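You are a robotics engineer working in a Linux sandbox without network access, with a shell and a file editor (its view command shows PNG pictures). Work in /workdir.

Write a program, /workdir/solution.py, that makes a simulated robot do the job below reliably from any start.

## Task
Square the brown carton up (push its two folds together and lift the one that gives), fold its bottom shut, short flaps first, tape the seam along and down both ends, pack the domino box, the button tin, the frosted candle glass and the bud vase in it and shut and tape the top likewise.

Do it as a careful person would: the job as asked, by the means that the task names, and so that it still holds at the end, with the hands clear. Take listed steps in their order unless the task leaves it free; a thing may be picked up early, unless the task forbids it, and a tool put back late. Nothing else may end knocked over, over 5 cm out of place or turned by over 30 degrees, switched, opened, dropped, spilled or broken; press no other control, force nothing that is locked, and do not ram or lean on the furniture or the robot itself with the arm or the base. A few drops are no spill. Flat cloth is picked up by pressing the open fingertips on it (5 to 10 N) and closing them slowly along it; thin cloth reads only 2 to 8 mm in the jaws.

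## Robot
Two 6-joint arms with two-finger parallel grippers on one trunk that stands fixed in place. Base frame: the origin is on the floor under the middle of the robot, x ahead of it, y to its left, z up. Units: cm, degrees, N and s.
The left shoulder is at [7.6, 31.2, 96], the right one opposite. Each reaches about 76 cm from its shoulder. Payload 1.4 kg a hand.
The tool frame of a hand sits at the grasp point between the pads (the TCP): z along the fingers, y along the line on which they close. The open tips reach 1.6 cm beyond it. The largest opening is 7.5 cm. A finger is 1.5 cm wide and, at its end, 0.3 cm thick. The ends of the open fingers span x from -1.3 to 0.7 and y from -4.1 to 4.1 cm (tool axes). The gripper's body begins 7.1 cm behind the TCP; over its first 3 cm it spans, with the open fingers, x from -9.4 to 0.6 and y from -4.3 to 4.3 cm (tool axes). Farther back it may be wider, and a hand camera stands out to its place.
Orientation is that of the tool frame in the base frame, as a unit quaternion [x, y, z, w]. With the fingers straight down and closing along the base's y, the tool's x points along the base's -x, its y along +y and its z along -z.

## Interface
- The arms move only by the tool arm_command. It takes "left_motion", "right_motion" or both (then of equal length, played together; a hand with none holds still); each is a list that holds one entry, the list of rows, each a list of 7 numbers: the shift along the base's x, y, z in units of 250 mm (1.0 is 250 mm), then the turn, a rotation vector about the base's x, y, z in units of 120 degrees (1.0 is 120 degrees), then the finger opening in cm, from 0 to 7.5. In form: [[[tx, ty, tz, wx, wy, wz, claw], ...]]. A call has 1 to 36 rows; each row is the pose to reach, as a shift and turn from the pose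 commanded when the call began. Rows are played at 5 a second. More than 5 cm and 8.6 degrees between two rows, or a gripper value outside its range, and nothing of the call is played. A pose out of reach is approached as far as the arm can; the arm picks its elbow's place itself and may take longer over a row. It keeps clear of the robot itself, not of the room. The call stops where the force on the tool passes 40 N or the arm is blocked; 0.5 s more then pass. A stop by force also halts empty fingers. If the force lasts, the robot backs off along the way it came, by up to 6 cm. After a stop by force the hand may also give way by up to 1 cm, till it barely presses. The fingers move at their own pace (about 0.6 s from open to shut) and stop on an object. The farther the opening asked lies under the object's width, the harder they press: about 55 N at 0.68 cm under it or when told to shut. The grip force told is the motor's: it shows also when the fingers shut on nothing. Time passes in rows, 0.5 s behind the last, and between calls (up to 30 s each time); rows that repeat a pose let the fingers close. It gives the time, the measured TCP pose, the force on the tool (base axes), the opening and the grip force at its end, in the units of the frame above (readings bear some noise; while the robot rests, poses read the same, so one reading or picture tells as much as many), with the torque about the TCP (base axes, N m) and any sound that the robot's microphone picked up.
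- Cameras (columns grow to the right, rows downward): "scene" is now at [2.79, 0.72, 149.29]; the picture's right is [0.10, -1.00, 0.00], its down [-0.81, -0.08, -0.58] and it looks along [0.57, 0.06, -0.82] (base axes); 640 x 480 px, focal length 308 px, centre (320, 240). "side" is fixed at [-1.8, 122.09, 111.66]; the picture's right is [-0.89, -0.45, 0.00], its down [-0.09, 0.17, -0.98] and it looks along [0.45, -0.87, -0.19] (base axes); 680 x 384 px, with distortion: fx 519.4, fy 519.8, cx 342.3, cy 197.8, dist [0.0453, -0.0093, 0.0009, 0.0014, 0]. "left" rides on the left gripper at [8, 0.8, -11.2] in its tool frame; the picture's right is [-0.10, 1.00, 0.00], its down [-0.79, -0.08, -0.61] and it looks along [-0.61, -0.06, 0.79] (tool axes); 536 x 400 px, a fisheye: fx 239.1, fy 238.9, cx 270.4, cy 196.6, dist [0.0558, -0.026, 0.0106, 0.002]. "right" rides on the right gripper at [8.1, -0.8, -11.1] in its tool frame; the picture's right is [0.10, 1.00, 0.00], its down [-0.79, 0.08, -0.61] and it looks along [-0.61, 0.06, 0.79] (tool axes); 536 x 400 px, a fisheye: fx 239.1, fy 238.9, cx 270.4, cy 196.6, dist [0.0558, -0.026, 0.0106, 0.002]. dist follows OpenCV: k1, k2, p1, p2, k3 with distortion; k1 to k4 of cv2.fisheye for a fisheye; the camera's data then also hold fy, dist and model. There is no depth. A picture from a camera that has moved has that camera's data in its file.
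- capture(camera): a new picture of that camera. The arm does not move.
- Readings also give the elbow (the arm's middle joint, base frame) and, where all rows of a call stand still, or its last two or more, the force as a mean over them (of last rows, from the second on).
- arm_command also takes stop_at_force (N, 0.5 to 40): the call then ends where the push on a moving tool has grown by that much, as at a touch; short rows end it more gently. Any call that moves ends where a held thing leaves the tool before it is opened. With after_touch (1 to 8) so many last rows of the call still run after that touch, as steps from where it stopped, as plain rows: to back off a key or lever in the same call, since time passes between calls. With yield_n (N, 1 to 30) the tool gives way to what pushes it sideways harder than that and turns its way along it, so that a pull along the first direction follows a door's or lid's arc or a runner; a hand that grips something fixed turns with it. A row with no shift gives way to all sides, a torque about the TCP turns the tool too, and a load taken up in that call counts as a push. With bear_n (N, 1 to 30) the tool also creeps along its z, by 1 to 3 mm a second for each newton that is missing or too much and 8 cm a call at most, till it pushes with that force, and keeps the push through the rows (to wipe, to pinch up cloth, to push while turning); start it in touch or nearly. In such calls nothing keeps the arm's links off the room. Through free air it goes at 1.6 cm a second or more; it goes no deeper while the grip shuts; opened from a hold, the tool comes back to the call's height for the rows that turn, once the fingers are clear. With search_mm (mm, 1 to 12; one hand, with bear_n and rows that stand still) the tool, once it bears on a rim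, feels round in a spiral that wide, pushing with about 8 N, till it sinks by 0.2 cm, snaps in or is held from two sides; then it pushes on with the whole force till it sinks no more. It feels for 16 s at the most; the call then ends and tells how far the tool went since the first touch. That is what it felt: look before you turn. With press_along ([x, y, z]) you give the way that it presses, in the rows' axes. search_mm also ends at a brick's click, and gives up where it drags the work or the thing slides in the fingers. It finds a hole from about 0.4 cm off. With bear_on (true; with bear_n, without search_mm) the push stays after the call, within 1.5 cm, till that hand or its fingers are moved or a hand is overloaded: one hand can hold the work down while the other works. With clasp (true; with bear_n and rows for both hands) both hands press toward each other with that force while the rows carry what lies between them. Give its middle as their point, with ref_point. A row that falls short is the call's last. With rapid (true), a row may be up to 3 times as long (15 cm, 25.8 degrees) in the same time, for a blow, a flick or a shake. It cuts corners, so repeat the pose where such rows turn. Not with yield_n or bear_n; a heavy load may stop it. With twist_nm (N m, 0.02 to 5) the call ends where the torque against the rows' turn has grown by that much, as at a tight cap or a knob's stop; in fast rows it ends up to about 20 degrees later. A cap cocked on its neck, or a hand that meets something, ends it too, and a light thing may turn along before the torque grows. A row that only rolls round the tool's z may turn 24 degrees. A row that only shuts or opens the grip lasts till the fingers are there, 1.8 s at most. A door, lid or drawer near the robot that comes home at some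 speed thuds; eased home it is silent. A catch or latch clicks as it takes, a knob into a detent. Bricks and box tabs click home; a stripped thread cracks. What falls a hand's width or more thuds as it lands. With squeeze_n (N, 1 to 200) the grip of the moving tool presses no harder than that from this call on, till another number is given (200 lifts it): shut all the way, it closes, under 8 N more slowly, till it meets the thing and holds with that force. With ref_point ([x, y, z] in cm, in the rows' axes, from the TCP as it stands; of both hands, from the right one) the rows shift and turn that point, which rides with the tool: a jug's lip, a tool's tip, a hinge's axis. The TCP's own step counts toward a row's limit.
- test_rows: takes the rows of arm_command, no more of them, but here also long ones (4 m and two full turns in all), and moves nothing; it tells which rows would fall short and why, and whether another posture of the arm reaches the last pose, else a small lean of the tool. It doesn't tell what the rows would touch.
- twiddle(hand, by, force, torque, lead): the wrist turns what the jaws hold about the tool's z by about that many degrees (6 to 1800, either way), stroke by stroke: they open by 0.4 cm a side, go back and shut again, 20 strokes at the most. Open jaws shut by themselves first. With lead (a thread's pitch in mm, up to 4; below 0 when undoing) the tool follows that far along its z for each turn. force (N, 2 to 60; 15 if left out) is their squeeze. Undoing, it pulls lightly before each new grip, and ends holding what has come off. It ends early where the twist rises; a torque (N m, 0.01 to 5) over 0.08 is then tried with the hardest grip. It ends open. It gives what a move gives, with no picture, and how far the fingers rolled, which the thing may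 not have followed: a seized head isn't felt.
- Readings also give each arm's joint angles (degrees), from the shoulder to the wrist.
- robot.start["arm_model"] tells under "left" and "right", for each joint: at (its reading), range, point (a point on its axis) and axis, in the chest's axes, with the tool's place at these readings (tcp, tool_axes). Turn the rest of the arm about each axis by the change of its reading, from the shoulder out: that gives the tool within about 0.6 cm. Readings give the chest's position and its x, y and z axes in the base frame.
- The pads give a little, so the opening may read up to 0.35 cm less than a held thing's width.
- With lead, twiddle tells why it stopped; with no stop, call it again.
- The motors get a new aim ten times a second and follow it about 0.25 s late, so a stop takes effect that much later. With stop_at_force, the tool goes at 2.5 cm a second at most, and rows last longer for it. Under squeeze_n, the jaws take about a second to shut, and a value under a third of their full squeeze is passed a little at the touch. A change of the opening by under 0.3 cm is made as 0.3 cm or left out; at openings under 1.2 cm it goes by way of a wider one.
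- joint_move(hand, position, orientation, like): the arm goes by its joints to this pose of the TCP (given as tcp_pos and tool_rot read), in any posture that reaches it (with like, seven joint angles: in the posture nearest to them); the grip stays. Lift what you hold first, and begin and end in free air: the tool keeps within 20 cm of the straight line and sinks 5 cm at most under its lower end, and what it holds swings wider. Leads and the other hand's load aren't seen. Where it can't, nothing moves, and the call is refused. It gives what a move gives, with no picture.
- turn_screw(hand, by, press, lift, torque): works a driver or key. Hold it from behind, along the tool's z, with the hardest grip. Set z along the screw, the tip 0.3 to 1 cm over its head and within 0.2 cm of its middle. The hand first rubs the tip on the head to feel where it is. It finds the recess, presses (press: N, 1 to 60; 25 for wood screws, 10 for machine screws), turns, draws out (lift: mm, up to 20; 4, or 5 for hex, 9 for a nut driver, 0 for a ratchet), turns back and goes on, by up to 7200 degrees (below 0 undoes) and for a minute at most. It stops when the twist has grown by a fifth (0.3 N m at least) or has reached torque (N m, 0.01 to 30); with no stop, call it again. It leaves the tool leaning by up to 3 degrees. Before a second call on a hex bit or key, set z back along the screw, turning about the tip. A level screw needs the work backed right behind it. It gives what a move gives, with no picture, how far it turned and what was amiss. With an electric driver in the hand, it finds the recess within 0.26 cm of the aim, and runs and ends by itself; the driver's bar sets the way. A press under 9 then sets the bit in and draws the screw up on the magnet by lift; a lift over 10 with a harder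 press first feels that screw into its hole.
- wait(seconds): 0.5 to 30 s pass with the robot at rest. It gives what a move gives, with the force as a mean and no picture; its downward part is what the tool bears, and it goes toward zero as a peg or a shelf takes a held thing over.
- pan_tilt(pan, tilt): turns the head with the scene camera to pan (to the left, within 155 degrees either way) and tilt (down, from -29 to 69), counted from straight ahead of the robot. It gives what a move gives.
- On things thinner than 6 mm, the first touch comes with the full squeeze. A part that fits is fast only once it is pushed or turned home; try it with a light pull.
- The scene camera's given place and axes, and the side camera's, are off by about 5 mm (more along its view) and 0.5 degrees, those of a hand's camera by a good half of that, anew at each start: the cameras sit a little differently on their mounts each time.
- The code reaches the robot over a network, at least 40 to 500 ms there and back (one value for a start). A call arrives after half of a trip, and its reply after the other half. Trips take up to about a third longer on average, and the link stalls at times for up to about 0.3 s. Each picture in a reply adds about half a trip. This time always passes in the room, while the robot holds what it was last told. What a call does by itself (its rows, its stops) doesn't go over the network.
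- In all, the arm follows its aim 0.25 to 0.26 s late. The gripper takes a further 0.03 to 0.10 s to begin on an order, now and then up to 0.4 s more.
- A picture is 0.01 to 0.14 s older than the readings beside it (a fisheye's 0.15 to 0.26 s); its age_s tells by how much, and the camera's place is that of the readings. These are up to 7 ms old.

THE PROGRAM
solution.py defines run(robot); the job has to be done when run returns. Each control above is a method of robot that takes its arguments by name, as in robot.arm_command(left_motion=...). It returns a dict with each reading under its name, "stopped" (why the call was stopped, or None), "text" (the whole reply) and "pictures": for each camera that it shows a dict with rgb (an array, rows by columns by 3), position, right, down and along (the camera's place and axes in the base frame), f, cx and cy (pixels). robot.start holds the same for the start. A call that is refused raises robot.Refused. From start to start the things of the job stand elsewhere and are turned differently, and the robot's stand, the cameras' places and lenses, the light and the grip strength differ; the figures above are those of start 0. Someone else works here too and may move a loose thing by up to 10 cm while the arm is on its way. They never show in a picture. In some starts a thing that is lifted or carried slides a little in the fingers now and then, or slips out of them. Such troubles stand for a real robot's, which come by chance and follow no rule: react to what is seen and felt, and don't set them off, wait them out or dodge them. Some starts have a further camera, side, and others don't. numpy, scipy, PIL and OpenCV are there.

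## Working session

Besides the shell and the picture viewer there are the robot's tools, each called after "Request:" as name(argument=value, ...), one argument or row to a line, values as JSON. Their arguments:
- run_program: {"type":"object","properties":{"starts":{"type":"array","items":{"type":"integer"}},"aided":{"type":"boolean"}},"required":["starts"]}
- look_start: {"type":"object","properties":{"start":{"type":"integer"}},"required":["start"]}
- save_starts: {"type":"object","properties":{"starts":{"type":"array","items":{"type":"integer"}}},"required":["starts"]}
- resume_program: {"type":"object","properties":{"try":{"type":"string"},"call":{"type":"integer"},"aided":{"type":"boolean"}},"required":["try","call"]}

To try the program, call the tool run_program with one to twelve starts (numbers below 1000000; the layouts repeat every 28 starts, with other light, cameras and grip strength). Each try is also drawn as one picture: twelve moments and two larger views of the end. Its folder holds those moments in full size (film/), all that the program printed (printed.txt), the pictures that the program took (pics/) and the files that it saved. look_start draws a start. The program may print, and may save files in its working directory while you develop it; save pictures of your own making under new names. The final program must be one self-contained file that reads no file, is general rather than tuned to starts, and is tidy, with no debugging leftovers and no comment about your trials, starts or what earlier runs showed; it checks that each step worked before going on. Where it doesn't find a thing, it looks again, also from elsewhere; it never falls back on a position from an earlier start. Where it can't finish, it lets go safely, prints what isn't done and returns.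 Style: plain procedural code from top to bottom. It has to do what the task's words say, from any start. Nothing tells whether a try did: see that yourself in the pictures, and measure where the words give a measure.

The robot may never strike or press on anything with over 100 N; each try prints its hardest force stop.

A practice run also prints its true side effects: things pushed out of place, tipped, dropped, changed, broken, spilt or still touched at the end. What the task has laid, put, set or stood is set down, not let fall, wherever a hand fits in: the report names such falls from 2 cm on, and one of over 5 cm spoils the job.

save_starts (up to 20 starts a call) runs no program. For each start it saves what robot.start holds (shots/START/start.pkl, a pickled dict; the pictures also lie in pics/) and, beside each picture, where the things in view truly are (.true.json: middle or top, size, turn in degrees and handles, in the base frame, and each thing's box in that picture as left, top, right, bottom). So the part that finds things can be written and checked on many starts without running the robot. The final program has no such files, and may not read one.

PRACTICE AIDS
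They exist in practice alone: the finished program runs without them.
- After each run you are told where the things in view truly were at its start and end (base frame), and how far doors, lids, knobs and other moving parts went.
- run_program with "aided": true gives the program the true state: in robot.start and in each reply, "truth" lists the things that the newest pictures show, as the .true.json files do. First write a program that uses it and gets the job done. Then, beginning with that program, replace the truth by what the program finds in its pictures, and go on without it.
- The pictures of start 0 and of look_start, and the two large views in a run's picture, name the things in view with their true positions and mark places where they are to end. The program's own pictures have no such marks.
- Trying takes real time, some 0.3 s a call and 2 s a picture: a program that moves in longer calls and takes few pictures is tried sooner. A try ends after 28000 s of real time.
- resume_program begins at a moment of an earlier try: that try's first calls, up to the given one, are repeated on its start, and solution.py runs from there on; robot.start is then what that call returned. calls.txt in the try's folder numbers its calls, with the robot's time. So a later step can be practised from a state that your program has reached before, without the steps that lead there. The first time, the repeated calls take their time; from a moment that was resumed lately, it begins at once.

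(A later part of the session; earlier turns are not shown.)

Request:
resume_program(
  try="142_start227",
  call=432,
  aided=true,
)

```text
start 227: the program ran to its end; ended at 877 s after 75 calls; force stops 0; side effects: none; picture: runs/147_start227/film.png
truly, at the start (base frame, cm): brown carton middle [34.5, 5.5, 74.2], turned -90.0 degrees; domino box middle [55.8, 20.7, 75.7], turned -171.0 degrees; brown carton inside top [30.0, 5.5, 81.8], turned -90.0 degrees; button tin middle [54.7, 30.5, 75.7], turned 125.0 degrees; frosted candle glass middle [54.8, -4.5, 77.2], turned -79.0 degrees; bud vase middle [51.6, -26.7, 77.6], turned -38.0 degrees; red tape gun middle [39.9, -40.8, 76.9], turned 6.0 degrees; short shaker middle [27.5, 40.0, 76.7], turned -101.0 degrees; tall shaker middle [31.5, 26.0, 78.7], turned -81.0 degrees; brown carton right bottom flap middle [26.0, -13.0, 74.4], turned to -0.0 degrees (shut 90.0, open 0.0); brown carton right wall middle [34.5, -13.0, 74.4], turned to 2.0 degrees (shut 90.0, open 0.0); brown carton back bottom flap middle [25.6, -9.5, 75.1], turned to 0.0 degrees (shut 90.0, open 0.0); brown carton right top flap middle [43.0, -13.0, 74.4], turned to -0.0 degrees (shut 90.0, open 0.0); brown carton back wall middle [34.5, -9.5, 75.1], turned to 178.0 degrees (shut 90.0, open 0.0); brown carton back top flap middle [43.4, -9.5, 75.1], turned to 0.0 degrees (shut 90.0, open 0.0)
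truly, at the end (base frame, cm): brown carton middle [35.2, -3.7, 79.2], turned 88.0 degrees; domino box middle [46.7, -6.4, 76.4], turned 86.0 degrees; button tin middle [39.4, -5.2, 76.3], turned 91.0 degrees; frosted candle glass middle [64.8, -41.4, 77.2], turned 150.0 degrees; bud vase middle [67.2, -31.9, 77.6], turned -130.0 degrees; short shaker middle [27.5, 40.0, 76.7], turned -101.0 degrees; red tape gun middle [36.3, -43.7, 76.9], turned 29.0 degrees; tall shaker middle [31.5, 26.0, 78.7], turned -81.0 degrees; brown carton left top flap middle [42.5, -15.0, 87.7], turned to -1.5 degrees (shut 90.0, open 0.0); brown carton left wall middle [42.5, -14.9, 79.2], turned to 87.8 degrees (shut 90.0, open 0.0); brown carton right top flap middle [43.3, 7.3, 87.7], turned to 1.2 degrees (shut 90.0, open 0.0); brown carton front top flap middle [35.2, -3.7, 88.1], turned to -0.7 degrees (shut 90.0, open 0.0)
truly, parts that move: brown carton right bottom flap turns from 90 (shut) to 0 (open) degrees: -0 at the start, -0 to 90 on the way, 89.9 at the end; brown carton right wall turns from 90 (shut) to 0 (open) degrees: 2 at the start, 2 to 87.8 on the way, 87.8 at the end; brown carton back bottom flap turns from 90 (shut) to 0 (open) degrees: 0 at the start, 0 to 90.3 on the way, 90.2 at the end; brown carton right top flap turns from 90 (shut) to 0 (open) degrees: -0 at the start, -0 to 1.2 on the way, 1.2 at the end; brown carton back wall turns from 90 (shut) to 0 (open) degrees: 178 at the start, 92.2 to 178 on the way, 92.2 at the end; brown carton back top flap turns from 90 (shut) to 0 (open) degrees: 0 at the start, 0 to 1 on the way, 1 at the end; brown carton left top flap turns from 90 (shut) to 0 (open) degrees: -1.5 at the start, -1.7 to -1.5 on the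 way, -1.5 at the end; brown carton left wall turns from 90 (shut) to 0 (open) degrees: 87.8 at the start, 87.8 to 87.8 on the way, 87.8 at the end
SystemError: stop
```

```bash
cd /workdir && d=$(ls -d runs/147*); grep -v "wait\|capture\|^#\|wall\|    see" $d/log.txt | cut -c1-170 | head -24
```

```text
MARK 17 pack domino box 432 t=764
    look box [2.4, 2.6] 32; tin [-0.9, 0.1] 2; vase [-0.4, 0.5]; glass [-0.5, 0.7]; tall [-0.5, -0.0] -2; short [-0.6, 0.0] -0; gun [-0.1, 0.3] 2
stance domino box (11.0, 5.0, 3.4) 57.5 66.9 [64.8 43.2] -22.5 [63.8 46.2] 36.0 25.0
stance domino box (11.0, 3.4, 5.0) 62.0 34.8 [64.2 43.2] 150.0 [63.4 45.7] 207.0 -19.5
stance domino box (5.0, 3.4, 11.0) 58.4 61.8 [60.5 44.4] 125.2 [60.3 43.5] 123.0 101.1
    domino box c=[61.4, 43.6, 79.5] y=-176.0 t=90
hand sees domino box 1.2 [1.6 0.  0. ] -30.0 [ 0.5 -0.6  0.4]
hand sees domino box 1.0 [1.6 0.  0. ] -30.0 [ 0.5 -0.6  0.4]
width domino box 48.2
    domino box c=[61.1, 44.1, 79.5] y=34.0 t=91
tip domino box left (270, 71.0, 0, 0, 0) (array([51., 44.]), np.float64(17.281498371816642)) [ 0.1  0.  -1. ] 2.3
    domino box c=[52.1, 43.8, 75.7] y=-163.0 t=0
    look box [-0.6, 0.1] 0; tin [-0.9, 0.0] -1; vase [-0.3, 0.5]; glass [-0.6, 0.7]; tall [-0.5, 0.1] -2; short [-0.6, 0.0] -0; gun [-0.0, 0.4] 0
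pack hold [(np.float64(1.649696247834302), 'left', (0, 24, 1.8, 0, 0))]
hand sees domino box 5.9 [0.1 0.3 0. ] 1.5 [0.  0.3 0.1]
hand sees domino box 6.0 [0.1 0.3 0. ] -0.8 [0.  0.3 0.1]
width domino box 47.0
    domino box c=[52.1, 43.7, 75.7] y=-163.0 t=0
lifted domino box 16215 16101 99.3
    domino box c=[43.8, -6.2, 93.3] y=89.0 t=11
    domino box c=[46.7, -6.0, 80.1] y=89.0 t=12
    domino box c=[47.0, -6.3, 76.9] y=89.0 t=13
    domino box c=[47.1, -6.2, 76.4] y=86.0 t=3
MARK 17 pack domino box 481 t=840
```

```bash
cd /workdir && python build.py final && python unused.py solution.py; cp solution.py final_148.py; cp -r src src_148
```

```text
unused def run
long lines [(463, 140), (531, 138), (618, 138), (1534, 137), (1754, 138), (1911, 143)]
```

Request:
run_program(
  starts=[312,313,314,315,316,317,318,319,320,321,322,323],
)

```text
start 312: the program ran to its end; ended at 1296 s after 707 calls; force stops 0; side effects: none; picture: runs/148_start312/film.png
truly, at the start (base frame, cm): brown carton middle [30.2, -5.4, 74.2], turned -66.0 degrees; domino box middle [64.3, 27.1, 75.7], turned 155.0 degrees; brown carton inside top [26.2, -7.2, 81.8], turned -66.0 degrees; button tin middle [54.3, 15.8, 75.7], turned -42.0 degrees; frosted candle glass middle [53.7, -10.8, 77.2], turned -112.0 degrees; bud vase middle [56.2, -21.0, 77.6], turned 88.0 degrees; short shaker middle [27.5, 40.0, 76.7], turned -101.0 degrees; tall shaker middle [31.5, 26.0, 78.7], turned -81.0 degrees; brown carton back bottom flap middle [28.3, -22.7, 75.1], turned to 0.0 degrees (shut 90.0, open 0.0); brown carton back wall middle [36.4, -19.1, 75.1], turned to 178.0 degrees (shut 90.0, open 0.0); brown carton front bottom flap middle [22.1, -9.0, 74.2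], turned to 0.0 degrees (shut 90.0, open 0.0); brown carton left bottom flap middle [21.0, -5.7, 74.8], turned to 0.0 degrees (shut 90.0, open 0.0); brown carton left wall middle [28.8, -2.2, 74.8], turned to 2.0 degrees (shut 90.0, open 0.0); brown carton back top flap middle [44.5, -15.4, 75.1], turned to 0.0 degrees (shut 90.0, open 0.0); brown carton right top flap middle [45.6, -18.8, 74.4], turned to -0.0 degrees (shut 90.0, open 0.0); brown carton front top flap middle [38.3, -1.8, 74.2], turned to 0.0 degrees (shut 90.0, open 0.0)
truly, at the end (base frame, cm): brown carton middle [41.5, -5.5, 79.2], turned 166.0 degrees; domino box middle [46.3, 5.3, 76.3], turned 165.0 degrees; brown carton inside top [43.4, 1.9, 74.8], turned 166.0 degrees; button tin middle [44.1, -1.4, 76.3], turned -15.0 degrees; frosted candle glass middle [35.3, 0.8, 77.9], turned -37.0 degrees; bud vase middle [36.0, 8.4, 78.3], turned 119.0 degrees; short shaker middle [27.5, 40.0, 76.7], turned -101.0 degrees; red tape gun middle [40.2, -41.1, 76.9], turned 6.0 degrees; tall shaker middle [31.5, 26.0, 78.7], turned -81.0 degrees; brown carton back top flap middle [44.0, 5.8, 84.3], turned to 90.3 degrees (shut 90.0, open 0.0); brown carton right top flap middle [36.1, 3.9, 83.9], turned to 90.0 degrees (shut 90.0, open 0.0); brown carton back wall middle [44.9, 9.5, 79.2], turned to 91.4 degrees (shut 90.0, open 0.0)
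truly, parts that move: brown carton back bottom flap turns from 90 (shut) to 0 (open) degrees: 0 at the start, -6.2 to 90.4 on the way, 90 at the end; brown carton back wall turns from 90 (shut) to 0 (open) degrees: 178 at the start, 55.7 to 178 on the way, 91.4 at the end; brown carton front bottom flap turns from 90 (shut) to 0 (open) degrees: 0 at the start, -5.9 to 90.3 on the way, 90 at the end; brown carton left bottom flap turns from 90 (shut) to 0 (open) degrees: 0 at the start, 0 to 170 on the way, 89.7 at the end; brown carton left wall turns from 90 (shut) to 0 (open) degrees: 2 at the start, 2 to 124.3 on the way, 88.6 at the end; brown carton back top flap turns from 90 (shut) to 0 (open) degrees: 0 at the start, -0.9 to 90.3 on the way, 90.3 at the end; brown carton right top flap turns from 90 (shut) to 0 (open) degrees: -0 at the start, -1.1 to 112.1 on the way, 90 at the end; brown carton front top flap turns from 90 (shut) to 0 (open) degrees: 0 at the start, -9.3 to 90.3 on the way, 90.3 at the end
The carton is packed and taped shut.

start 313: the program ran to its end; ended at 1250 s after 671 calls; force stops 0; side effects: none; picture: runs/148_start313/film.png
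truly, at the start (base frame, cm): brown carton middle [40.0, 0.5, 74.2], turned -64.0 degrees; domino box middle [59.5, 24.2, 75.7], turned 39.0 degrees; brown carton inside top [35.9, -1.4, 81.8], turned -64.0 degrees; button tin middle [51.2, 42.5, 75.7], turned -45.0 degrees; frosted candle glass middle [64.0, 0.1, 77.2], turned 93.0 degrees; bud vase middle [61.6, -25.0, 77.6], turned 88.0 degrees; short shaker middle [37.5, 40.0, 76.7], turned -101.0 degrees; tall shaker middle [41.5, 26.0, 78.7], turned -81.0 degrees; red tape gun middle [49.9, -40.8, 76.9], turned 6.0 degrees; brown carton right bottom flap middle [40.3, -19.8, 74.4], turned to -0.0 degrees (shut 90.0, open 0.0); brown carton back bottom flap middle [38.5, -16.8, 75.1], turned to 0.0 degrees (shut 90.0, open 0.0)
truly, at the end (base frame, cm): brown carton middle [42.0, -5.0, 79.2], turned 168.0 degrees; domino box middle [46.3, 5.4, 76.3], turned -13.0 degrees; brown carton inside top [43.6, 2.5, 74.8], turned 168.0 degrees; button tin middle [44.3, -1.2, 76.3], turned -10.0 degrees; frosted candle glass middle [35.4, 0.9, 77.9], turned -165.0 degrees; bud vase middle [35.8, 8.6, 78.3], turned -152.0 degrees; short shaker middle [37.5, 40.0, 76.7], turned -101.0 degrees; tall shaker middle [41.5, 26.0, 78.7], turned -81.0 degrees; red tape gun middle [49.5, -41.0, 76.9], turned 8.0 degrees; brown carton back top flap middle [44.1, 6.3, 84.3], turned to 90.3 degrees (shut 90.0, open 0.0); brown carton back wall middle [44.9, 10.1, 79.2], turned to 91.3 degrees (shut 90.0, open 0.0); brown carton right top flap middle [36.2, 4.1, 83.9], turned to 90.0 degrees (shut 90.0, open 0.0)
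truly, parts that move: brown carton right bottom flap turns from 90 (shut) to 0 (open) degrees: -0 at the start, -0 to 163.8 on the way, 89.7 at the end; brown carton back bottom flap turns from 90 (shut) to 0 (open) degrees: 0 at the start, -7.5 to 90.3 on the way, 90 at the end; brown carton left top flap turns from 90 (shut) to 0 (open) degrees: 0 at the start, -5.6 to 138.2 on the way, 90 at the end; brown carton left wall turns from 90 (shut) to 0 (open) degrees: 2 at the start, 2 to 127.7 on the way, 88.7 at the end; brown carton front top flap turns from 90 (shut) to 0 (open) degrees: 0 at the start, -16.5 to 90.3 on the way, 90.3 at the end; brown carton left bottom flap turns from 90 (shut) to 0 (open) degrees: 0 at the start, 0 to 168.4 on the way, 89.7 at the end; brown carton front bottom flap turns from 90 (shut) to 0 (open) degrees: 0 at the start, -5.8 to 90.5 on the way, 90 at the end; brown carton back top flap turns from 90 (shut) to 0 (open) degrees: 0 at the start, -0.1 to 90.3 on the way, 90.3 at the end
Trouble: the bud vase is not where it was
Trouble: stopped in row 4 (left hand): the held thing left the tool; the commanded pose is now the measured one
The carton is packed and taped shut.

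start 314: the program ran to its end; ended at 1230 s after 691 calls; force stops 0; side effects: none; picture: runs/148_start314/film.png
truly, at the start (base frame, cm): brown carton middle [46.4, -4.3, 74.2], turned -82.0 degrees; domino box middle [64.8, 27.9, 75.7], turned 166.0 degrees; brown carton inside top [42.0, -4.9, 81.8], turned -82.0 degrees; button tin middle [64.5, 39.4, 75.7], turned 34.0 degrees; frosted candle glass middle [64.4, 0.4, 77.2], turned -70.0 degrees; bud vase middle [70.5, -11.4, 77.6], turned -121.0 degrees; brown carton front bottom flap middle [37.6, -5.6, 74.2], turned to 0.0 degrees (shut 90.0, open 0.0); brown carton back bottom flap middle [39.8, -20.4, 75.1], turned to 0.0 degrees (shut 90.0, open 0.0); brown carton left bottom flap middle [37.5, -2.0, 74.8], turned to 0.0 degrees (shut 90.0, open 0.0); short shaker middle [42.5, 40.0, 76.7], turned -101.0 degrees; brown carton back wall middle [48.6, -19.1, 75.1], turned to 178.0 degrees (shut 90.0, open 0.0); brown carton left wall middle [45.9, -0.8, 74.8], turned to 2.0 degrees (shut 90.0, open 0.0); brown carton front top flap middle [55.2, -3.0, 74.2], turned to 0.0 degrees (shut 90.0, open 0.0); brown carton left top flap middle [54.3, 0.4, 74.8], turned to 0.0 degrees (shut 90.0, open 0.0); brown carton back top flap middle [57.4, -17.8, 75.1], turned to 0.0 degrees (shut 90.0, open 0.0); tall shaker middle [46.5, 26.0, 78.7], turned -81.0 degrees
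truly, at the end (base frame, cm): brown carton middle [43.4, -5.4, 79.2], turned 171.0 degrees; domino box middle [47.4, 5.6, 76.3], turned 171.0 degrees; brown carton inside top [44.7, 2.2, 74.8], turned 171.0 degrees; button tin middle [46.2, -1.3, 76.3], turned -9.0 degrees; frosted candle glass middle [36.3, 0.5, 77.9], turned 119.0 degrees; bud vase middle [36.9, 7.6, 78.3], turned 20.0 degrees; short shaker middle [42.5, 40.0, 76.7], turned -101.0 degrees; tall shaker middle [46.5, 26.0, 78.7], turned -81.0 degrees; red tape gun middle [53.7, -40.4, 76.9], turned 7.0 degrees; brown carton back top flap middle [44.9, 6.1, 84.3], turned to 90.3 degrees (shut 90.0, open 0.0); brown carton back wall middle [45.5, 9.9, 79.2], turned to 91.4 degrees (shut 90.0, open 0.0)
truly, parts that move: brown carton front bottom flap turns from 90 (shut) to 0 (open) degrees: 0 at the start, -7.6 to 90.3 on the way, 90 at the end; brown carton back bottom flap turns from 90 (shut) to 0 (open) degrees: 0 at the start, -5.4 to 90.4 on the way, 90 at the end; brown carton left bottom flap turns from 90 (shut) to 0 (open) degrees: 0 at the start, 0 to 170.6 on the way, 89.7 at the end; brown carton back wall turns from 90 (shut) to 0 (open) degrees: 178 at the start, 55.1 to 178 on the way, 91.4 at the end; brown carton left wall turns from 90 (shut) to 0 (open) degrees: 2 at the start, 2 to 124.9 on the way, 88.6 at the end; brown carton front top flap turns from 90 (shut) to 0 (open) degrees: 0 at the start, -6 to 90.3 on the way, 90.3 at the end; brown carton left top flap turns from 90 (shut) to 0 (open) degrees: 0 at the start, -5.7 to 137.2 on the way, 90 at the end; brown carton back top flap turns from 90 (shut) to 0 (open) degrees: 0 at the start, -1.1 to 90.3 on the way, 90.3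 at the end
The carton is packed and taped shut.

start 315: the program ran to its end; ended at 1258 s after 543 calls; force stops 0; side effects: none; picture: runs/148_start315/film.png
truly, at the start (base frame, cm): brown carton middle [48.5, -1.9, 74.2], turned -95.0 degrees; domino box middle [53.7, 20.5, 75.7], turned -93.0 degrees; brown carton inside top [44.1, -1.5, 81.8], turned -95.0 degrees; button tin middle [70.5, 0.8, 75.7], turned 29.0 degrees; frosted candle glass middle [43.0, -36.8, 77.2], turned 110.0 degrees; bud vase middle [72.8, -19.4, 77.6], turned -68.0 degrees; brown carton back bottom flap middle [38.4, -16.1, 75.1], turned to 0.0 degrees (shut 90.0, open 0.0); brown carton right bottom flap middle [38.5, -19.6, 74.4], turned to -0.0 degrees (shut 90.0, open 0.0); short shaker middle [42.5, 30.0, 76.7], turned -101.0 degrees; brown carton back wall middle [47.3, -16.8, 75.1], turned to 178.0 degrees (shut 90.0, open 0.0); brown carton front bottom flap middle [39.6, -1.2, 74.2], turned to 0.0 degrees (shut 90.0, open 0.0); brown carton left bottom flap middle [40.3, 2.3, 74.8], turned to 0.0 degrees (shut 90.0, open 0.0); brown carton back top flap middle [56.1, -17.5, 75.1], turned to 0.0 degrees (shut 90.0, open 0.0); tall shaker middle [46.5, 16.0, 78.7], turned -81.0 degrees; brown carton left wall middle [48.8, 1.6, 74.8], turned to 2.0 degrees (shut 90.0, open 0.0); brown carton front top flap middle [57.4, -2.6, 74.2], turned to 0.0 degrees (shut 90.0, open 0.0)
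truly, at the end (base frame, cm): brown carton middle [36.2, -5.6, 79.2], turned 87.0 degrees; domino box middle [47.0, -8.0, 76.4], turned -92.0 degrees; brown carton inside top [43.9, -6.0, 74.8], turned 87.0 degrees; button tin middle [68.8, -2.0, 75.7], turned 29.0 degrees; frosted candle glass middle [68.1, -39.6, 77.2], turned 26.0 degrees; bud vase middle [67.5, -19.4, 77.6], turned -89.0 degrees; brown carton left top flap middle [43.4, -17.0, 87.7], turned to -1.3 degrees (shut 90.0, open 0.0); short shaker middle [42.5, 30.0, 76.7], turned -101.0 degrees; brown carton left wall middle [43.4, -16.9, 79.2], turned to 88.0 degrees (shut 90.0, open 0.0); brown carton front top flap middle [36.2, -5.6, 88.1], turned to 0.1 degrees (shut 90.0, open 0.0); tall shaker middle [46.1, 16.7, 78.7], turned -85.0 degrees; red tape gun middle [55.4, -51.0, 76.9], turned 7.0 degrees; brown carton right top flap middle [44.4, 5.4, 87.7], turned to 0.4 degrees (shut 90.0, open 0.0); brown carton left bottom flap middle [43.5, -13.1, 74.6], turned to 89.9 degrees (shut 90.0, open 0.0)
truly, parts that move: brown carton back bottom flap turns from 90 (shut) to 0 (open) degrees: 0 at the start, -8.7 to 90.4 on the way, 90.2 at the end; brown carton right bottom flap turns from 90 (shut) to 0 (open) degrees: -0 at the start, -0 to 158.3 on the way, 89.9 at the end; brown carton back wall turns from 90 (shut) to 0 (open) degrees: 178 at the start, 52.2 to 178 on the way, 92 at the end; brown carton front bottom flap turns from 90 (shut) to 0 (open) degrees: 0 at the start, -7.4 to 90.3 on the way, 90.2 at the end; brown carton left bottom flap turns from 90 (shut) to 0 (open) degrees: 0 at the start, 0 to 169.4 on the way, 89.9 at the end; brown carton back top flap turns from 90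 (shut) to 0 (open) degrees: 0 at the start, -0.4 to 6.1 on the way, -0 at the end; brown carton left wall turns from 90 (shut) to 0 (open) degrees: 2 at the start, 2 to 127.8 on the way, 88 at the end; brown carton front top flap turns from 90 (shut) to 0 (open) degrees: 0 at the start, -1.8 to 5.2 on the way, 0.1 at the end
Trouble: there is no way to take hold of the button tin
Trouble: there is no way to take hold of the button tin
Trouble: there is no way to take hold of the button tin
Trouble: there is no way to take hold of the button tin
Trouble: there is no way to take hold of the button tin
Trouble: there is no way to take hold of the button tin
Trouble: there is no way to take hold of the button tin
Trouble: there is no way to take hold of the button tin
Trouble: there is no way to take hold of the button tin
Trouble: there is no way to take hold of the button tin
Not done: packing the button tin, packing the bud vase, packing the frosted candle glass, folding the short top flaps, folding the long top flaps, taping the top

start 316: the program ran to its end; ended at 1213 s after 698 calls; force stops 0; side effects: none; picture: runs/148_start316/film.png
truly, at the start (base frame, cm): brown carton middle [45.1, -1.6, 74.2], turned -64.0 degrees; domino box middle [53.4, 36.6, 75.7], turned 164.0 degrees; brown carton inside top [41.1, -3.6, 81.8], turned -64.0 degrees; button tin middle [70.7, 3.8, 75.7], turned 74.0 degrees; frosted candle glass middle [65.8, -30.7, 77.2], turned 18.0 degrees; bud vase middle [69.1, -7.2, 77.6], turned 29.0 degrees; tall shaker middle [46.5, 21.0, 78.7], turned -81.0 degrees; brown carton front bottom flap middle [37.1, -5.5, 74.2], turned to 0.0 degrees (shut 90.0, open 0.0); brown carton back bottom flap middle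 [43.7, -19.0, 75.1], turned to 0.0 degrees (shut 90.0, open 0.0); brown carton left bottom flap middle [35.9, -2.2, 74.8], turned to 0.0 degrees (shut 90.0, open 0.0); brown carton left wall middle [43.6, 1.6, 74.8], turned to 2.0 degrees (shut 90.0, open 0.0); brown carton back wall middle [51.7, -15.1, 75.1], turned to 178.0 degrees (shut 90.0, open 0.0); brown carton left top flap middle [51.2, 5.3, 74.8], turned to 0.0 degrees (shut 90.0, open 0.0); short shaker middle [42.5, 35.0, 76.7], turned -101.0 degrees; brown carton front top flap middle [53.1, 2.3, 74.2], turned to 0.0 degrees (shut 90.0, open 0.0); brown carton back top flap middle [59.7, -11.2, 75.1], turned to 0.0 degrees (shut 90.0, open 0.0)
truly, at the end (base frame, cm): brown carton middle [44.0, -6.1, 79.2], turned 168.0 degrees; domino box middle [48.4, 4.6, 76.3], turned 166.0 degrees; brown carton inside top [45.6, 1.4, 74.8], turned 168.0 degrees; button tin middle [46.2, -2.1, 76.3], turned 167.0 degrees; frosted candle glass middle [37.4, -0.1, 77.9], turned -168.0 degrees; bud vase middle [38.0, 7.2, 78.3], turned 128.0 degrees; short shaker middle [42.5, 35.0, 76.7], turned -101.0 degrees; tall shaker middle [46.5, 21.0, 78.7], turned -81.0 degrees; red tape gun middle [54.7, -45.8, 76.9], turned 6.0 degrees
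truly, parts that move: brown carton front bottom flap turns from 90 (shut) to 0 (open) degrees: 0 at the start, -8.4 to 90.3 on the way, 90 at the end; brown carton back bottom flap turns from 90 (shut) to 0 (open) degrees: 0 at the start, -7 to 90.3 on the way, 90 at the end; brown carton left bottom flap turns from 90 (shut) to 0 (open) degrees: 0 at the start, 0 to 170.3 on the way, 89.7 at the end; brown carton left wall turns from 90 (shut) to 0 (open) degrees: 2 at the start, 2 to 124.4 on the way, 88.7 at the end; brown carton back wall turns from 90 (shut) to 0 (open) degrees: 178 at the start, 55.6 to 178 on the way, 91.3 at the end; brown carton left top flap turns from 90 (shut) to 0 (open) degrees: 0 at the start, -5.6 to 138.6 on the way, 90 at the end; brown carton front top flap turns from 90 (shut) to 0 (open) degrees: 0 at the start, -9.3 to 90.3 on the way, 90.3 at the end; brown carton back top flap turns from 90 (shut) to 0 (open) degrees: 0 at the start, -1.1 to 90.3 on the way, 90.3 at the end
The carton is packed and taped shut.

start 317: the program ran to its end; ended at 1274 s after 682 calls; force stops 0; side effects: none; picture: runs/148_start317/film.png
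truly, at the start (base frame, cm): domino box middle [63.1, 34.8, 75.7], turned -136.0 degrees; brown carton inside top [39.5, 4.7, 81.8], turned -82.0 degrees; button tin middle [67.3, 9.0, 75.7], turned 12.0 degrees; frosted candle glass middle [65.8, -6.9, 77.2], turned 120.0 degrees; bud vase middle [49.0, -24.7, 77.6], turned -51.0 degrees; tall shaker middle [41.5, 26.0, 78.7], turned -81.0 degrees; brown carton back bottom flap middle [37.1, -10.8, 75.1], turned to 0.0 degrees (shut 90.0, open 0.0); brown carton left bottom flap middle [35.0, 7.6, 74.8], turned to 0.0 degrees (shut 90.0, open 0.0); brown carton back wall middle [45.9, -9.6, 75.1], turned to 178.0 degrees (shut 90.0, open 0.0); brown carton left wall middle [43.4, 8.8, 74.8], turned to 2.0 degrees (shut 90.0, open 0.0); brown carton front bottom flap middle [35.1, 4.1, 74.2], turned to 0.0 degrees (shut 90.0, open 0.0); short shaker middle [37.5, 40.0, 76.7], turned -101.0 degrees; brown carton left top flap middle [51.8, 9.9, 74.8], turned to 0.0 degrees (shut 90.0, open 0.0); brown carton back top flap middle [54.7, -8.3, 75.1], turned to 0.0 degrees (shut 90.0, open 0.0); brown carton front top flap middle [52.7, 6.5, 74.2], turned to 0.0 degrees (shut 90.0, open 0.0); red tape gun middle [49.9, -40.8, 76.9], turned 6.0 degrees
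truly, at the end (base frame, cm): brown carton middle [41.0, -4.4, 79.2], turned 168.0 degrees; domino box middle [45.8, 6.4, 76.3], turned 166.0 degrees; brown carton inside top [42.6, 3.1, 74.8], turned 168.0 degrees; button tin middle [43.4, -0.1, 76.3], turned -10.0 degrees; frosted candle glass middle [34.6, 1.5, 77.9], turned -116.0 degrees; bud vase middle [35.0, 9.6, 78.3], turned 14.0 degrees; short shaker middle [37.5, 40.0, 76.7], turned -101.0 degrees; tall shaker middle [41.5, 26.0, 78.7], turned -81.0 degrees; red tape gun middle [49.5, -40.9, 76.9], turned 7.0 degrees; brown carton back top flap middle [43.1, 6.9, 84.3], turned to 90.3 degrees (shut 90.0, open 0.0); brown carton right top flap middle [35.3, 4.7, 83.9], turned to 90.0 degrees (shut 90.0, open 0.0); brown carton back wall middle [43.9, 10.6, 79.2], turned to 91.3 degrees (shut 90.0, open 0.0)
truly, parts that move: brown carton back bottom flap turns from 90 (shut) to 0 (open) degrees: 0 at the start, -8.1 to 90.3 on the way, 90 at the end; brown carton left bottom flap turns from 90 (shut) to 0 (open) degrees: 0 at the start, 0 to 170.9 on the way, 89.7 at the end; brown carton back wall turns from 90 (shut) to 0 (open) degrees: 178 at the start, 52.8 to 178 on the way, 91.3 at the end; brown carton left wall turns from 90 (shut) to 0 (open) degrees: 2 at the start, 2 to 127.2 on the way, 88.7 at the end; brown carton front bottom flap turns from 90 (shut) to 0 (open) degrees: 0 at the start, -5.9 to 90.3 on the way, 90 at the end; brown carton left top flap turns from 90 (shut) to 0 (open) degrees: 0 at the start, -5.5 to 138.6 on the way, 90 at the end; brown carton back top flap turns from 90 (shut) to 0 (open) degrees: 0 at the start, -1 to 90.3 on the way, 90.3 at the end; brown carton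 front top flap turns from 90 (shut) to 0 (open) degrees: 0 at the start, -18.4 to 90.3 on the way, 90.3 at the end
The carton is packed and taped shut.

start 318: the program ran to its end; ended at 1250 s after 723 calls; force stops 0; side effects: none; picture: runs/148_start318/film.png
truly, at the start (base frame, cm): brown carton middle [50.0, -5.0, 74.2], turned -105.0 degrees; domino box middle [69.4, 21.9, 75.7], turned 158.0 degrees; brown carton inside top [45.7, -3.9, 81.8], turned -105.0 degrees; button tin middle [70.5, 1.9, 75.7], turned -127.0 degrees; frosted candle glass middle [61.6, -31.9, 77.2], turned -142.0 degrees; bud vase middle [71.4, -8.1, 77.6], turned 104.0 degrees; brown carton back bottom flap middle [37.6, -17.3, 75.1], turned to 0.0 degrees (shut 90.0, open 0.0); tall shaker middle [46.5, 21.0, 78.7], turned -81.0 degrees; brown carton right bottom flap middle [37.1, -20.7, 74.4], turned to -0.0 degrees (shut 90.0, open 0.0); brown carton left bottom flap middle [42.7, 0.5, 74.8], turned to 0.0 degrees (shut 90.0, open 0.0); brown carton front bottom flap middle [41.5, -2.8, 74.2], turned to 0.0 degrees (shut 90.0, open 0.0); brown carton back wall middle [46.2, -19.5, 75.1], turned to 178.0 degrees (shut 90.0, open 0.0); short shaker middle [42.5, 35.0, 76.7], turned -101.0 degrees; brown carton left wall middle [50.9, -1.6, 74.8], turned to 2.0 degrees (shut 90.0, open 0.0); brown carton back top flap middle [54.8, -21.8, 75.1], turned to 0.0 degrees (shut 90.0, open 0.0); brown carton front top flap middle [58.6, -7.3, 74.2], turned to 0.0 degrees (shut 90.0, open 0.0)
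truly, at the end (base frame, cm): brown carton middle [44.1, -6.0, 79.2], turned 169.0 degrees; domino box middle [48.3, 4.6, 76.3], turned 164.0 degrees; brown carton inside top [45.6, 1.5, 74.8], turned 169.0 degrees; button tin middle [45.4, -1.6, 76.4], turned -5.0 degrees; frosted candle glass middle [37.7, 0.3, 77.9], turned -17.0 degrees; bud vase middle [38.0, 7.9, 78.3], turned -137.0 degrees; short shaker middle [42.5, 35.0, 76.7], turned -101.0 degrees; tall shaker middle [46.5, 21.0, 78.7], turned -81.0 degrees; red tape gun middle [55.2, -46.0, 76.9], turned 6.0 degrees
truly, parts that move: brown carton back bottom flap turns from 90 (shut) to 0 (open) degrees: 0 at the start, -7.9 to 90.3 on the way, 90 at the end; brown carton right bottom flap turns from 90 (shut) to 0 (open) degrees: -0 at the start, -0 to 162.7 on the way, 89.7 at the end; brown carton left bottom flap turns from 90 (shut) to 0 (open) degrees: 0 at the start, 0 to 170.9 on the way, 89.7 at the end; brown carton front bottom flap turns from 90 (shut) to 0 (open) degrees: 0 at the start, -6.5 to 90.3 on the way, 90 at the end; brown carton back wall turns from 90 (shut) to 0 (open) degrees: 178 at the start, 51 to 178 on the way, 91.4 at the end; brown carton left wall turns from 90 (shut) to 0 (open) degrees: 2 at the start, 2 to 129 on the way, 88.6 at the end; brown carton back top flap turns from 90 (shut) to 0 (open) degrees: 0 at the start, -1 to 90.3 on the way, 90.3 at the end; brown carton front top flap turns from 90 (shut) to 0 (open) degrees: 0 at the start, -15.2 to 90.3 on the way, 90.3 at the end
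Trouble: stopped in row 5 (left hand): the held thing left the tool; the commanded pose is now the measured one
The carton is packed and taped shut.

start 319: the program ran to its end; ended at 1368 s after 775 calls; force stops 0; side effects: none; picture: runs/148_start319/film.png
truly, at the start (base frame, cm): brown carton middle [44.5, 5.5, 74.2], turned -90.0 degrees; domino box middle [62.5, 42.6, 75.7], turned -31.0 degrees; brown carton inside top [40.0, 5.5, 81.8], turned -90.0 degrees; button tin middle [64.8, 2.6, 75.7], turned 48.0 degrees; frosted candle glass middle [64.9, -15.9, 77.2], turned -169.0 degrees; bud vase middle [55.8, -23.1, 77.6], turned -168.0 degrees; brown carton left bottom flap middle [36.0, 9.0, 74.8], turned to 0.0 degrees (shut 90.0, open 0.0); tall shaker middle [41.5, 26.0, 78.7], turned -81.0 degrees; brown carton front bottom flap middle [35.6, 5.5, 74.2], turned to 0.0 degrees (shut 90.0, open 0.0); brown carton left wall middle [44.5, 9.0, 74.8], turned to 2.0 degrees (shut 90.0, open 0.0); brown carton left top flap middle [53.0, 9.0, 74.8], turned to 0.0 degrees (shut 90.0, open 0.0); red tape gun middle [49.9, -40.8, 76.9], turned 6.0 degrees; brown carton back bottom flap middle [35.6, -9.5, 75.1], turned to 0.0 degrees (shut 90.0, open 0.0); brown carton front top flap middle [53.4, 5.5, 74.2], turned to 0.0 degrees (shut 90.0, open 0.0); short shaker middle [37.5, 40.0, 76.7], turned -101.0 degrees; brown carton back wall middle [44.5, -9.5, 75.1], turned to 178.0 degrees (shut 90.0, open 0.0)
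truly, at the end (base frame, cm): brown carton middle [40.8, -5.8, 79.2], turned 168.0 degrees; domino box middle [44.9, 5.3, 76.3], turned -11.0 degrees; brown carton inside top [42.4, 1.7, 74.8], turned 168.0 degrees; button tin middle [42.9, -1.7, 76.3], turned -7.0 degrees; frosted candle glass middle [34.4, 0.5, 77.9], turned -45.0 degrees; bud vase middle [34.9, 8.6, 78.3], turned -121.0 degrees; short shaker middle [37.5, 40.0, 76.7], turned -101.0 degrees; tall shaker middle [41.5, 26.0, 78.7], turned -81.0 degrees; red tape gun middle [48.9, -40.5, 76.9], turned 7.0 degrees; brown carton back top flap middle [42.9, 5.6, 84.3], turned to 90.3 degrees (shut 90.0, open 0.0); brown carton back wall middle [43.8, 9.3, 79.2], turned to 91.3 degrees (shut 90.0, open 0.0); brown carton right top flap middle [35.1, 3.4, 83.9], turned to 90.0 degrees (shut 90.0, open 0.0)
truly, parts that move: brown carton left bottom flap turns from 90 (shut) to 0 (open) degrees: 0 at the start, 0 to 171.9 on the way, 89.7 at the end; brown carton front bottom flap turns from 90 (shut) to 0 (open) degrees: 0 at the start, -6.1 to 90.4 on the way, 90 at the end; brown carton left wall turns from 90 (shut) to 0 (open) degrees: 2 at the start, 2 to 126.7 on the way, 88.7 at the end; brown carton left top flap turns from 90 (shut) to 0 (open) degrees: 0 at the start, -5.5 to 138.2 on the way, 90 at the end; brown carton back bottom flap turns from 90 (shut) to 0 (open) degrees: 0 at the start, -8.3 to 90.4 on the way, 90 at the end; brown carton front top flap turns from 90 (shut) to 0 (open) degrees: 0 at the start, -5.5 to 90.3 on the way, 90.3 at the end; brown carton back wall turns from 90 (shut) to 0 (open) degrees: 178 at the start, 53.3 to 178 on the way, 91.3 at the end; brown carton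 right bottom flap turns from 90 (shut) to 0 (open) degrees: -0 at the start, -0 to 164.6 on the way, 89.8 at the end
Trouble: stopped in row 5 (left hand): the held thing left the tool; the commanded pose is now the measured one
Trouble: the bud vase is not where it was
The carton is packed and taped shut.

start 320: the program ran to its end; ended at 1269 s after 691 calls; force stops 0; side effects: none; picture: runs/148_start320/film.png
truly, at the start (base frame, cm): brown carton middle [47.5, -5.3, 74.2], turned -76.0 degrees; domino box middle [63.3, 32.9, 75.7], turned -40.0 degrees; brown carton inside top [43.2, -6.4, 81.8], turned -76.0 degrees; button tin middle [60.3, 17.9, 75.7], turned -137.0 degrees; frosted candle glass middle [71.1, -24.0, 77.2], turned -95.0 degrees; bud vase middle [70.8, -14.0, 77.6], turned -142.0 degrees; tall shaker middle [46.5, 21.0, 78.7], turned -81.0 degrees; brown carton left bottom flap middle [38.4, -4.0, 74.8], turned to 0.0 degrees (shut 90.0, open 0.0); brown carton left wall middle [46.7, -1.9, 74.8], turned to 2.0 degrees (shut 90.0, open 0.0); brown carton front bottom flap middle [38.9, -7.5, 74.2], turned to 0.0 degrees (shut 90.0, open 0.0); short shaker middle [42.5, 35.0, 76.7], turned -101.0 degrees; brown carton left top flap middle [54.9, 0.2, 74.8], turned to 0.0 degrees (shut 90.0, open 0.0); brown carton right bottom flap middle [44.0, -25.3, 74.4], turned to -0.0 degrees (shut 90.0, open 0.0); brown carton back bottom flap middle [42.7, -22.0, 75.1], turned to 0.0 degrees (shut 90.0, open 0.0); red tape gun middle [54.9, -45.8, 76.9], turned 6.0 degrees; brown carton front top flap middle [56.2, -3.1, 74.2], turned to 0.0 degrees (shut 90.0, open 0.0)
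truly, at the end (base frame, cm): brown carton middle [43.4, -5.9, 79.2], turned 168.0 degrees; domino box middle [47.4, 5.1, 76.3], turned -8.0 degrees; brown carton inside top [45.0, 1.6, 74.8], turned 168.0 degrees; button tin middle [45.6, -1.5, 76.3], turned 172.0 degrees; frosted candle glass middle [36.9, 0.3, 77.9], turned 59.0 degrees; bud vase middle [37.5, 8.3, 78.3], turned 20.0 degrees; short shaker middle [42.5, 35.0, 76.7], turned -101.0 degrees; tall shaker middle [46.5, 21.0, 78.7], turned -81.0 degrees; red tape gun middle [54.6, -45.8, 76.9], turned 6.0 degrees
truly, parts that move: brown carton left bottom flap turns from 90 (shut) to 0 (open) degrees: 0 at the start, 0 to 169.8 on the way, 89.7 at the end; brown carton left wall turns from 90 (shut) to 0 (open) degrees: 2 at the start, 2 to 129.4 on the way, 88.6 at the end; brown carton front bottom flap turns from 90 (shut) to 0 (open) degrees: 0 at the start, -6.8 to 90.3 on the way, 90 at the end; brown carton left top flap turns from 90 (shut) to 0 (open) degrees: 0 at the start, -5.6 to 138 on the way, 90 at the end; brown carton right bottom flap turns from 90 (shut) to 0 (open) degrees: -0 at the start, -0 to 161.8 on the way, 89.7 at the end; brown carton back bottom flap turns from 90 (shut) to 0 (open) degrees: 0 at the start, -6 to 90.4 on the way, 90 at the end; brown carton front top flap turns from 90 (shut) to 0 (open) degrees: 0 at the start, -5.4 to 90.3 on the way, 90.3 at the end; brown carton back wall turns from 90 (shut) to 0 (open) degrees: 178 at the start, 50.6 to 178 on the way, 91.4 at the end
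The carton is packed and taped shut.

start 321: the program ran to its end; ended at 1227 s after 665 calls; force stops 0; side effects: none; picture: runs/148_start321/film.png
truly, at the start (base frame, cm): brown carton middle [49.2, -6.9, 74.2], turned -101.0 degrees; domino box middle [63.2, 26.3, 75.7], turned -28.0 degrees; brown carton inside top [44.8, -6.1, 81.8], turned -101.0 degrees; button tin middle [68.8, 7.1, 75.7], turned -26.0 degrees; frosted candle glass middle [69.7, -9.1, 77.2], turned -125.0 degrees; bud vase middle [68.3, -19.2, 77.6], turned 23.0 degrees; brown carton back bottom flap middle [37.7, -20.0, 75.1], turned to 0.0 degrees (shut 90.0, open 0.0); brown carton right bottom flap middle [37.4, -23.5, 74.4], turned to -0.0 degrees (shut 90.0, open 0.0); brown carton front bottom flap middle [40.5, -5.2, 74.2], turned to 0.0 degrees (shut 90.0, open 0.0); brown carton left bottom flap middle [41.5, -1.9, 74.8], turned to 0.0 degrees (shut 90.0, open 0.0); brown carton back wall middle [46.4, -21.6, 75.1], turned to 178.0 degrees (shut 90.0, open 0.0); short shaker middle [42.5, 35.0, 76.7], turned -101.0 degrees; brown carton left wall middle [49.9, -3.5, 74.8], turned to 2.0 degrees (shut 90.0, open 0.0); brown carton back top flap middle [55.1, -23.3, 75.1], turned to 0.0 degrees (shut 90.0, open 0.0); brown carton front top flap middle [57.9, -8.6, 74.2], turned to 0.0 degrees (shut 90.0, open 0.0); brown carton left top flap middle [58.2, -5.0, 74.8], turned to 0.0 degrees (shut 90.0, open 0.0)
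truly, at the end (base frame, cm): brown carton middle [43.8, -6.6, 79.2], turned 167.0 degrees; domino box middle [48.1, 4.3, 76.3], turned -14.0 degrees; brown carton inside top [45.5, 0.9, 74.8], turned 167.0 degrees; button tin middle [45.8, -2.5, 76.3], turned -12.0 degrees; frosted candle glass middle [37.2, 0.1, 77.9], turned 18.0 degrees; bud vase middle [38.0, 7.5, 78.3], turned 143.0 degrees; short shaker middle [42.5, 35.0, 76.7], turned -101.0 degrees; tall shaker middle [46.5, 21.0, 78.7], turned -81.0 degrees; red tape gun middle [54.0, -45.6, 76.9], turned 5.0 degrees
truly, parts that move: brown carton back bottom flap turns from 90 (shut) to 0 (open) degrees: 0 at the start, -7.8 to 90.3 on the way, 90 at the end; brown carton right bottom flap turns from 90 (shut) to 0 (open) degrees: -0 at the start, -0 to 162.2 on the way, 89.7 at the end; brown carton front bottom flap turns from 90 (shut) to 0 (open) degrees: 0 at the start, -6.1 to 90.4 on the way, 90 at the end; brown carton left bottom flap turns from 90 (shut) to 0 (open) degrees: 0 at the start, 0 to 168.6 on the way, 89.7 at the end; brown carton back wall turns from 90 (shut) to 0 (open) degrees: 178 at the start, 53.7 to 178 on the way, 91.2 at the end; brown carton left wall turns from 90 (shut) to 0 (open) degrees: 2 at the start, 2 to 126.3 on the way, 88.8 at the end; brown carton back top flap turns from 90 (shut) to 0 (open) degrees: 0 at the start, -0.7 to 90.3 on the way, 90.3 at the end; brown carton front top flap turns from 90 (shut) to 0 (open) degrees: 0 at the start, -8.1 to 90.3 on the way, 90.3 at the end
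The carton is packed and taped shut.

start 322: the program ran to its end; ended at 1274 s after 731 calls; force stops 0; side effects: none; picture: runs/148_start322/film.png
truly, at the start (base frame, cm): brown carton middle [45.3, -4.1, 74.2], turned 10.0 degrees; domino box middle [54.1, 39.3, 75.7], turned 99.0 degrees; brown carton inside top [46.1, -8.4, 81.8], turned 10.0 degrees; button tin middle [53.9, 19.6, 75.7], turned -8.0 degrees; frosted candle glass middle [59.5, -23.2, 77.2], turned 123.0 degrees; bud vase middle [44.8, -22.7, 77.6], turned 128.0 degrees; short shaker middle [37.5, 40.0, 76.7], turned -101.0 degrees; tall shaker middle [41.5, 26.0, 78.7], turned -81.0 degrees; red tape gun middle [49.9, -40.8, 76.9], turned 6.0 degrees; brown carton left bottom flap middle [43.3, -13.0, 74.8], turned to 0.0 degrees (shut 90.0, open 0.0)
truly, at the end (base frame, cm): brown carton middle [41.9, -5.5, 79.2], turned 167.0 degrees; domino box middle [46.3, 5.7, 76.3], turned -14.0 degrees; brown carton inside top [43.6, 2.0, 74.8], turned 167.0 degrees; button tin middle [44.6, -1.6, 76.3], turned -7.0 degrees; frosted candle glass middle [35.7, 0.7, 77.9], turned -131.0 degrees; bud vase middle [36.8, 8.1, 78.3], turned 95.0 degrees; short shaker middle [37.5, 40.0, 76.7], turned -101.0 degrees; tall shaker middle [41.5, 26.0, 78.7], turned -81.0 degrees; red tape gun middle [50.6, -41.0, 76.9], turned 7.0 degrees; brown carton back top flap middle [44.2, 5.8, 84.3], turned to 90.3 degrees (shut 90.0, open 0.0); brown carton back wall middle [45.0, 9.6, 79.2], turned to 91.3 degrees (shut 90.0, open 0.0); brown carton right top flap middle [36.3, 3.8, 83.9], turned to 90.0 degrees (shut 90.0, open 0.0)
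truly, parts that move: brown carton left bottom flap turns from 90 (shut) to 0 (open) degrees: 0 at the start, 0 to 169.9 on the way, 89.7 at the end; brown carton left top flap turns from 90 (shut) to 0 (open) degrees: 0 at the start, -5.7 to 138.1 on the way, 90 at the end; brown carton front top flap turns from 90 (shut) to 0 (open) degrees: 0 at the start, -5 to 90.3 on the way, 90.3 at the end; brown carton back top flap turns from 90 (shut) to 0 (open) degrees: 0 at the start, -1.1 to 90.3 on the way, 90.3 at the end; brown carton right top flap turns from 90 (shut) to 0 (open) degrees: -0 at the start, -0.1 to 110.3 on the way, 90 at the end; brown carton left wall turns from 90 (shut) to 0 (open) degrees: 2 at the start, 2 to 127.2 on the way, 88.7 at the end; brown carton back wall turns from 90 (shut) to 0 (open) degrees: 178 at the start, 52.8 to 178 on the way, 91.3 at the end; brown carton front bottom flap turns from 90 (shut) to 0 (open) degrees: 0 at the start, -5.6 to 90.4 on the way, 90 at the end
Trouble: stopped in row 3 (left hand): the held thing left the tool; the commanded pose is now the measured one
The carton is packed and taped shut.

start 323: the program ran to its end; ended at 1179 s after 689 calls; force stops 0; side effects: none; picture: runs/148_start323/film.png
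truly, at the start (base frame, cm): brown carton middle [39.5, 5.5, 74.2], turned -90.0 degrees; domino box middle [47.0, 43.0, 75.7], turned 43.0 degrees; brown carton inside top [35.0, 5.5, 81.8], turned -90.0 degrees; button tin middle [58.7, 15.3, 75.7], turned 113.0 degrees; frosted candle glass middle [57.9, -3.8, 77.2], turned -149.0 degrees; bud vase middle [46.5, -23.7, 77.6], turned -178.0 degrees; tall shaker middle [36.5, 26.0, 78.7], turned -81.0 degrees; brown carton left bottom flap middle [31.0, 9.0, 74.8], turned to 0.0 degrees (shut 90.0, open 0.0); short shaker middle [32.5, 40.0, 76.7], turned -101.0 degrees; brown carton back bottom flap middle [30.6, -9.5, 75.1], turned to 0.0 degrees (shut 90.0, open 0.0); brown carton left wall middle [39.5, 9.0, 74.8], turned to 2.0 degrees (shut 90.0, open 0.0); brown carton front bottom flap middle [30.6, 5.5, 74.2], turned to 0.0 degrees (shut 90.0, open 0.0); brown carton back wall middle [39.5, -9.5, 75.1], turned to 178.0 degrees (shut 90.0, open 0.0); brown carton left top flap middle [48.0, 9.0, 74.8], turned to 0.0 degrees (shut 90.0, open 0.0); brown carton front top flap middle [48.4, 5.5, 74.2], turned to 0.0 degrees (shut 90.0, open 0.0); brown carton back top flap middle [48.4, -9.5, 75.1], turned to 0.0 degrees (shut 90.0, open 0.0)
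truly, at the end (base frame, cm): brown carton middle [40.9, -6.0, 79.2], turned 167.0 degrees; domino box middle [45.7, 5.0, 76.3], turned -12.0 degrees; brown carton inside top [42.7, 1.5, 74.8], turned 167.0 degrees; button tin middle [43.2, -1.9, 76.3], turned 167.0 degrees; frosted candle glass middle [34.5, 0.5, 77.9], turned -68.0 degrees; bud vase middle [35.2, 8.3, 78.3], turned -105.0 degrees; short shaker middle [32.5, 40.0, 76.7], turned -101.0 degrees; tall shaker middle [36.5, 26.0, 78.7], turned -81.0 degrees; red tape gun middle [45.0, -40.6, 76.9], turned 5.0 degrees; brown carton back top flap middle [43.3, 5.3, 84.3], turned to 90.3 degrees (shut 90.0, open 0.0); brown carton back wall middle [44.2, 9.0, 79.2], turned to 91.2 degrees (shut 90.0, open 0.0); brown carton right top flap middle [35.4, 3.3, 83.9], turned to 90.0 degrees (shut 90.0, open 0.0)
truly, parts that move: brown carton left bottom flap turns from 90 (shut) to 0 (open) degrees: 0 at the start, 0 to 170.5 on the way, 89.7 at the end; brown carton back bottom flap turns from 90 (shut) to 0 (open) degrees: 0 at the start, -6.7 to 90.3 on the way, 90 at the end; brown carton left wall turns from 90 (shut) to 0 (open) degrees: 2 at the start, 2 to 125.9 on the way, 88.8 at the end; brown carton front bottom flap turns from 90 (shut) to 0 (open) degrees: 0 at the start, -6.6 to 90.4 on the way, 90 at the end; brown carton back wall turns from 90 (shut) to 0 (open) degrees: 178 at the start, 54.1 to 178 on the way, 91.2 at the end; brown carton left top flap turns from 90 (shut) to 0 (open) degrees: 0 at the start, -5.5 to 138.6 on the way, 90 at the end; brown carton front top flap turns from 90 (shut) to 0 (open) degrees: 0 at the start, -14.6 to 90.3 on the way, 90.3 at the end; brown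 carton back top flap turns from 90 (shut) to 0 (open) degrees: 0 at the start, -0.9 to 90.3 on the way, 90.3 at the end
The carton is packed and taped shut.
```

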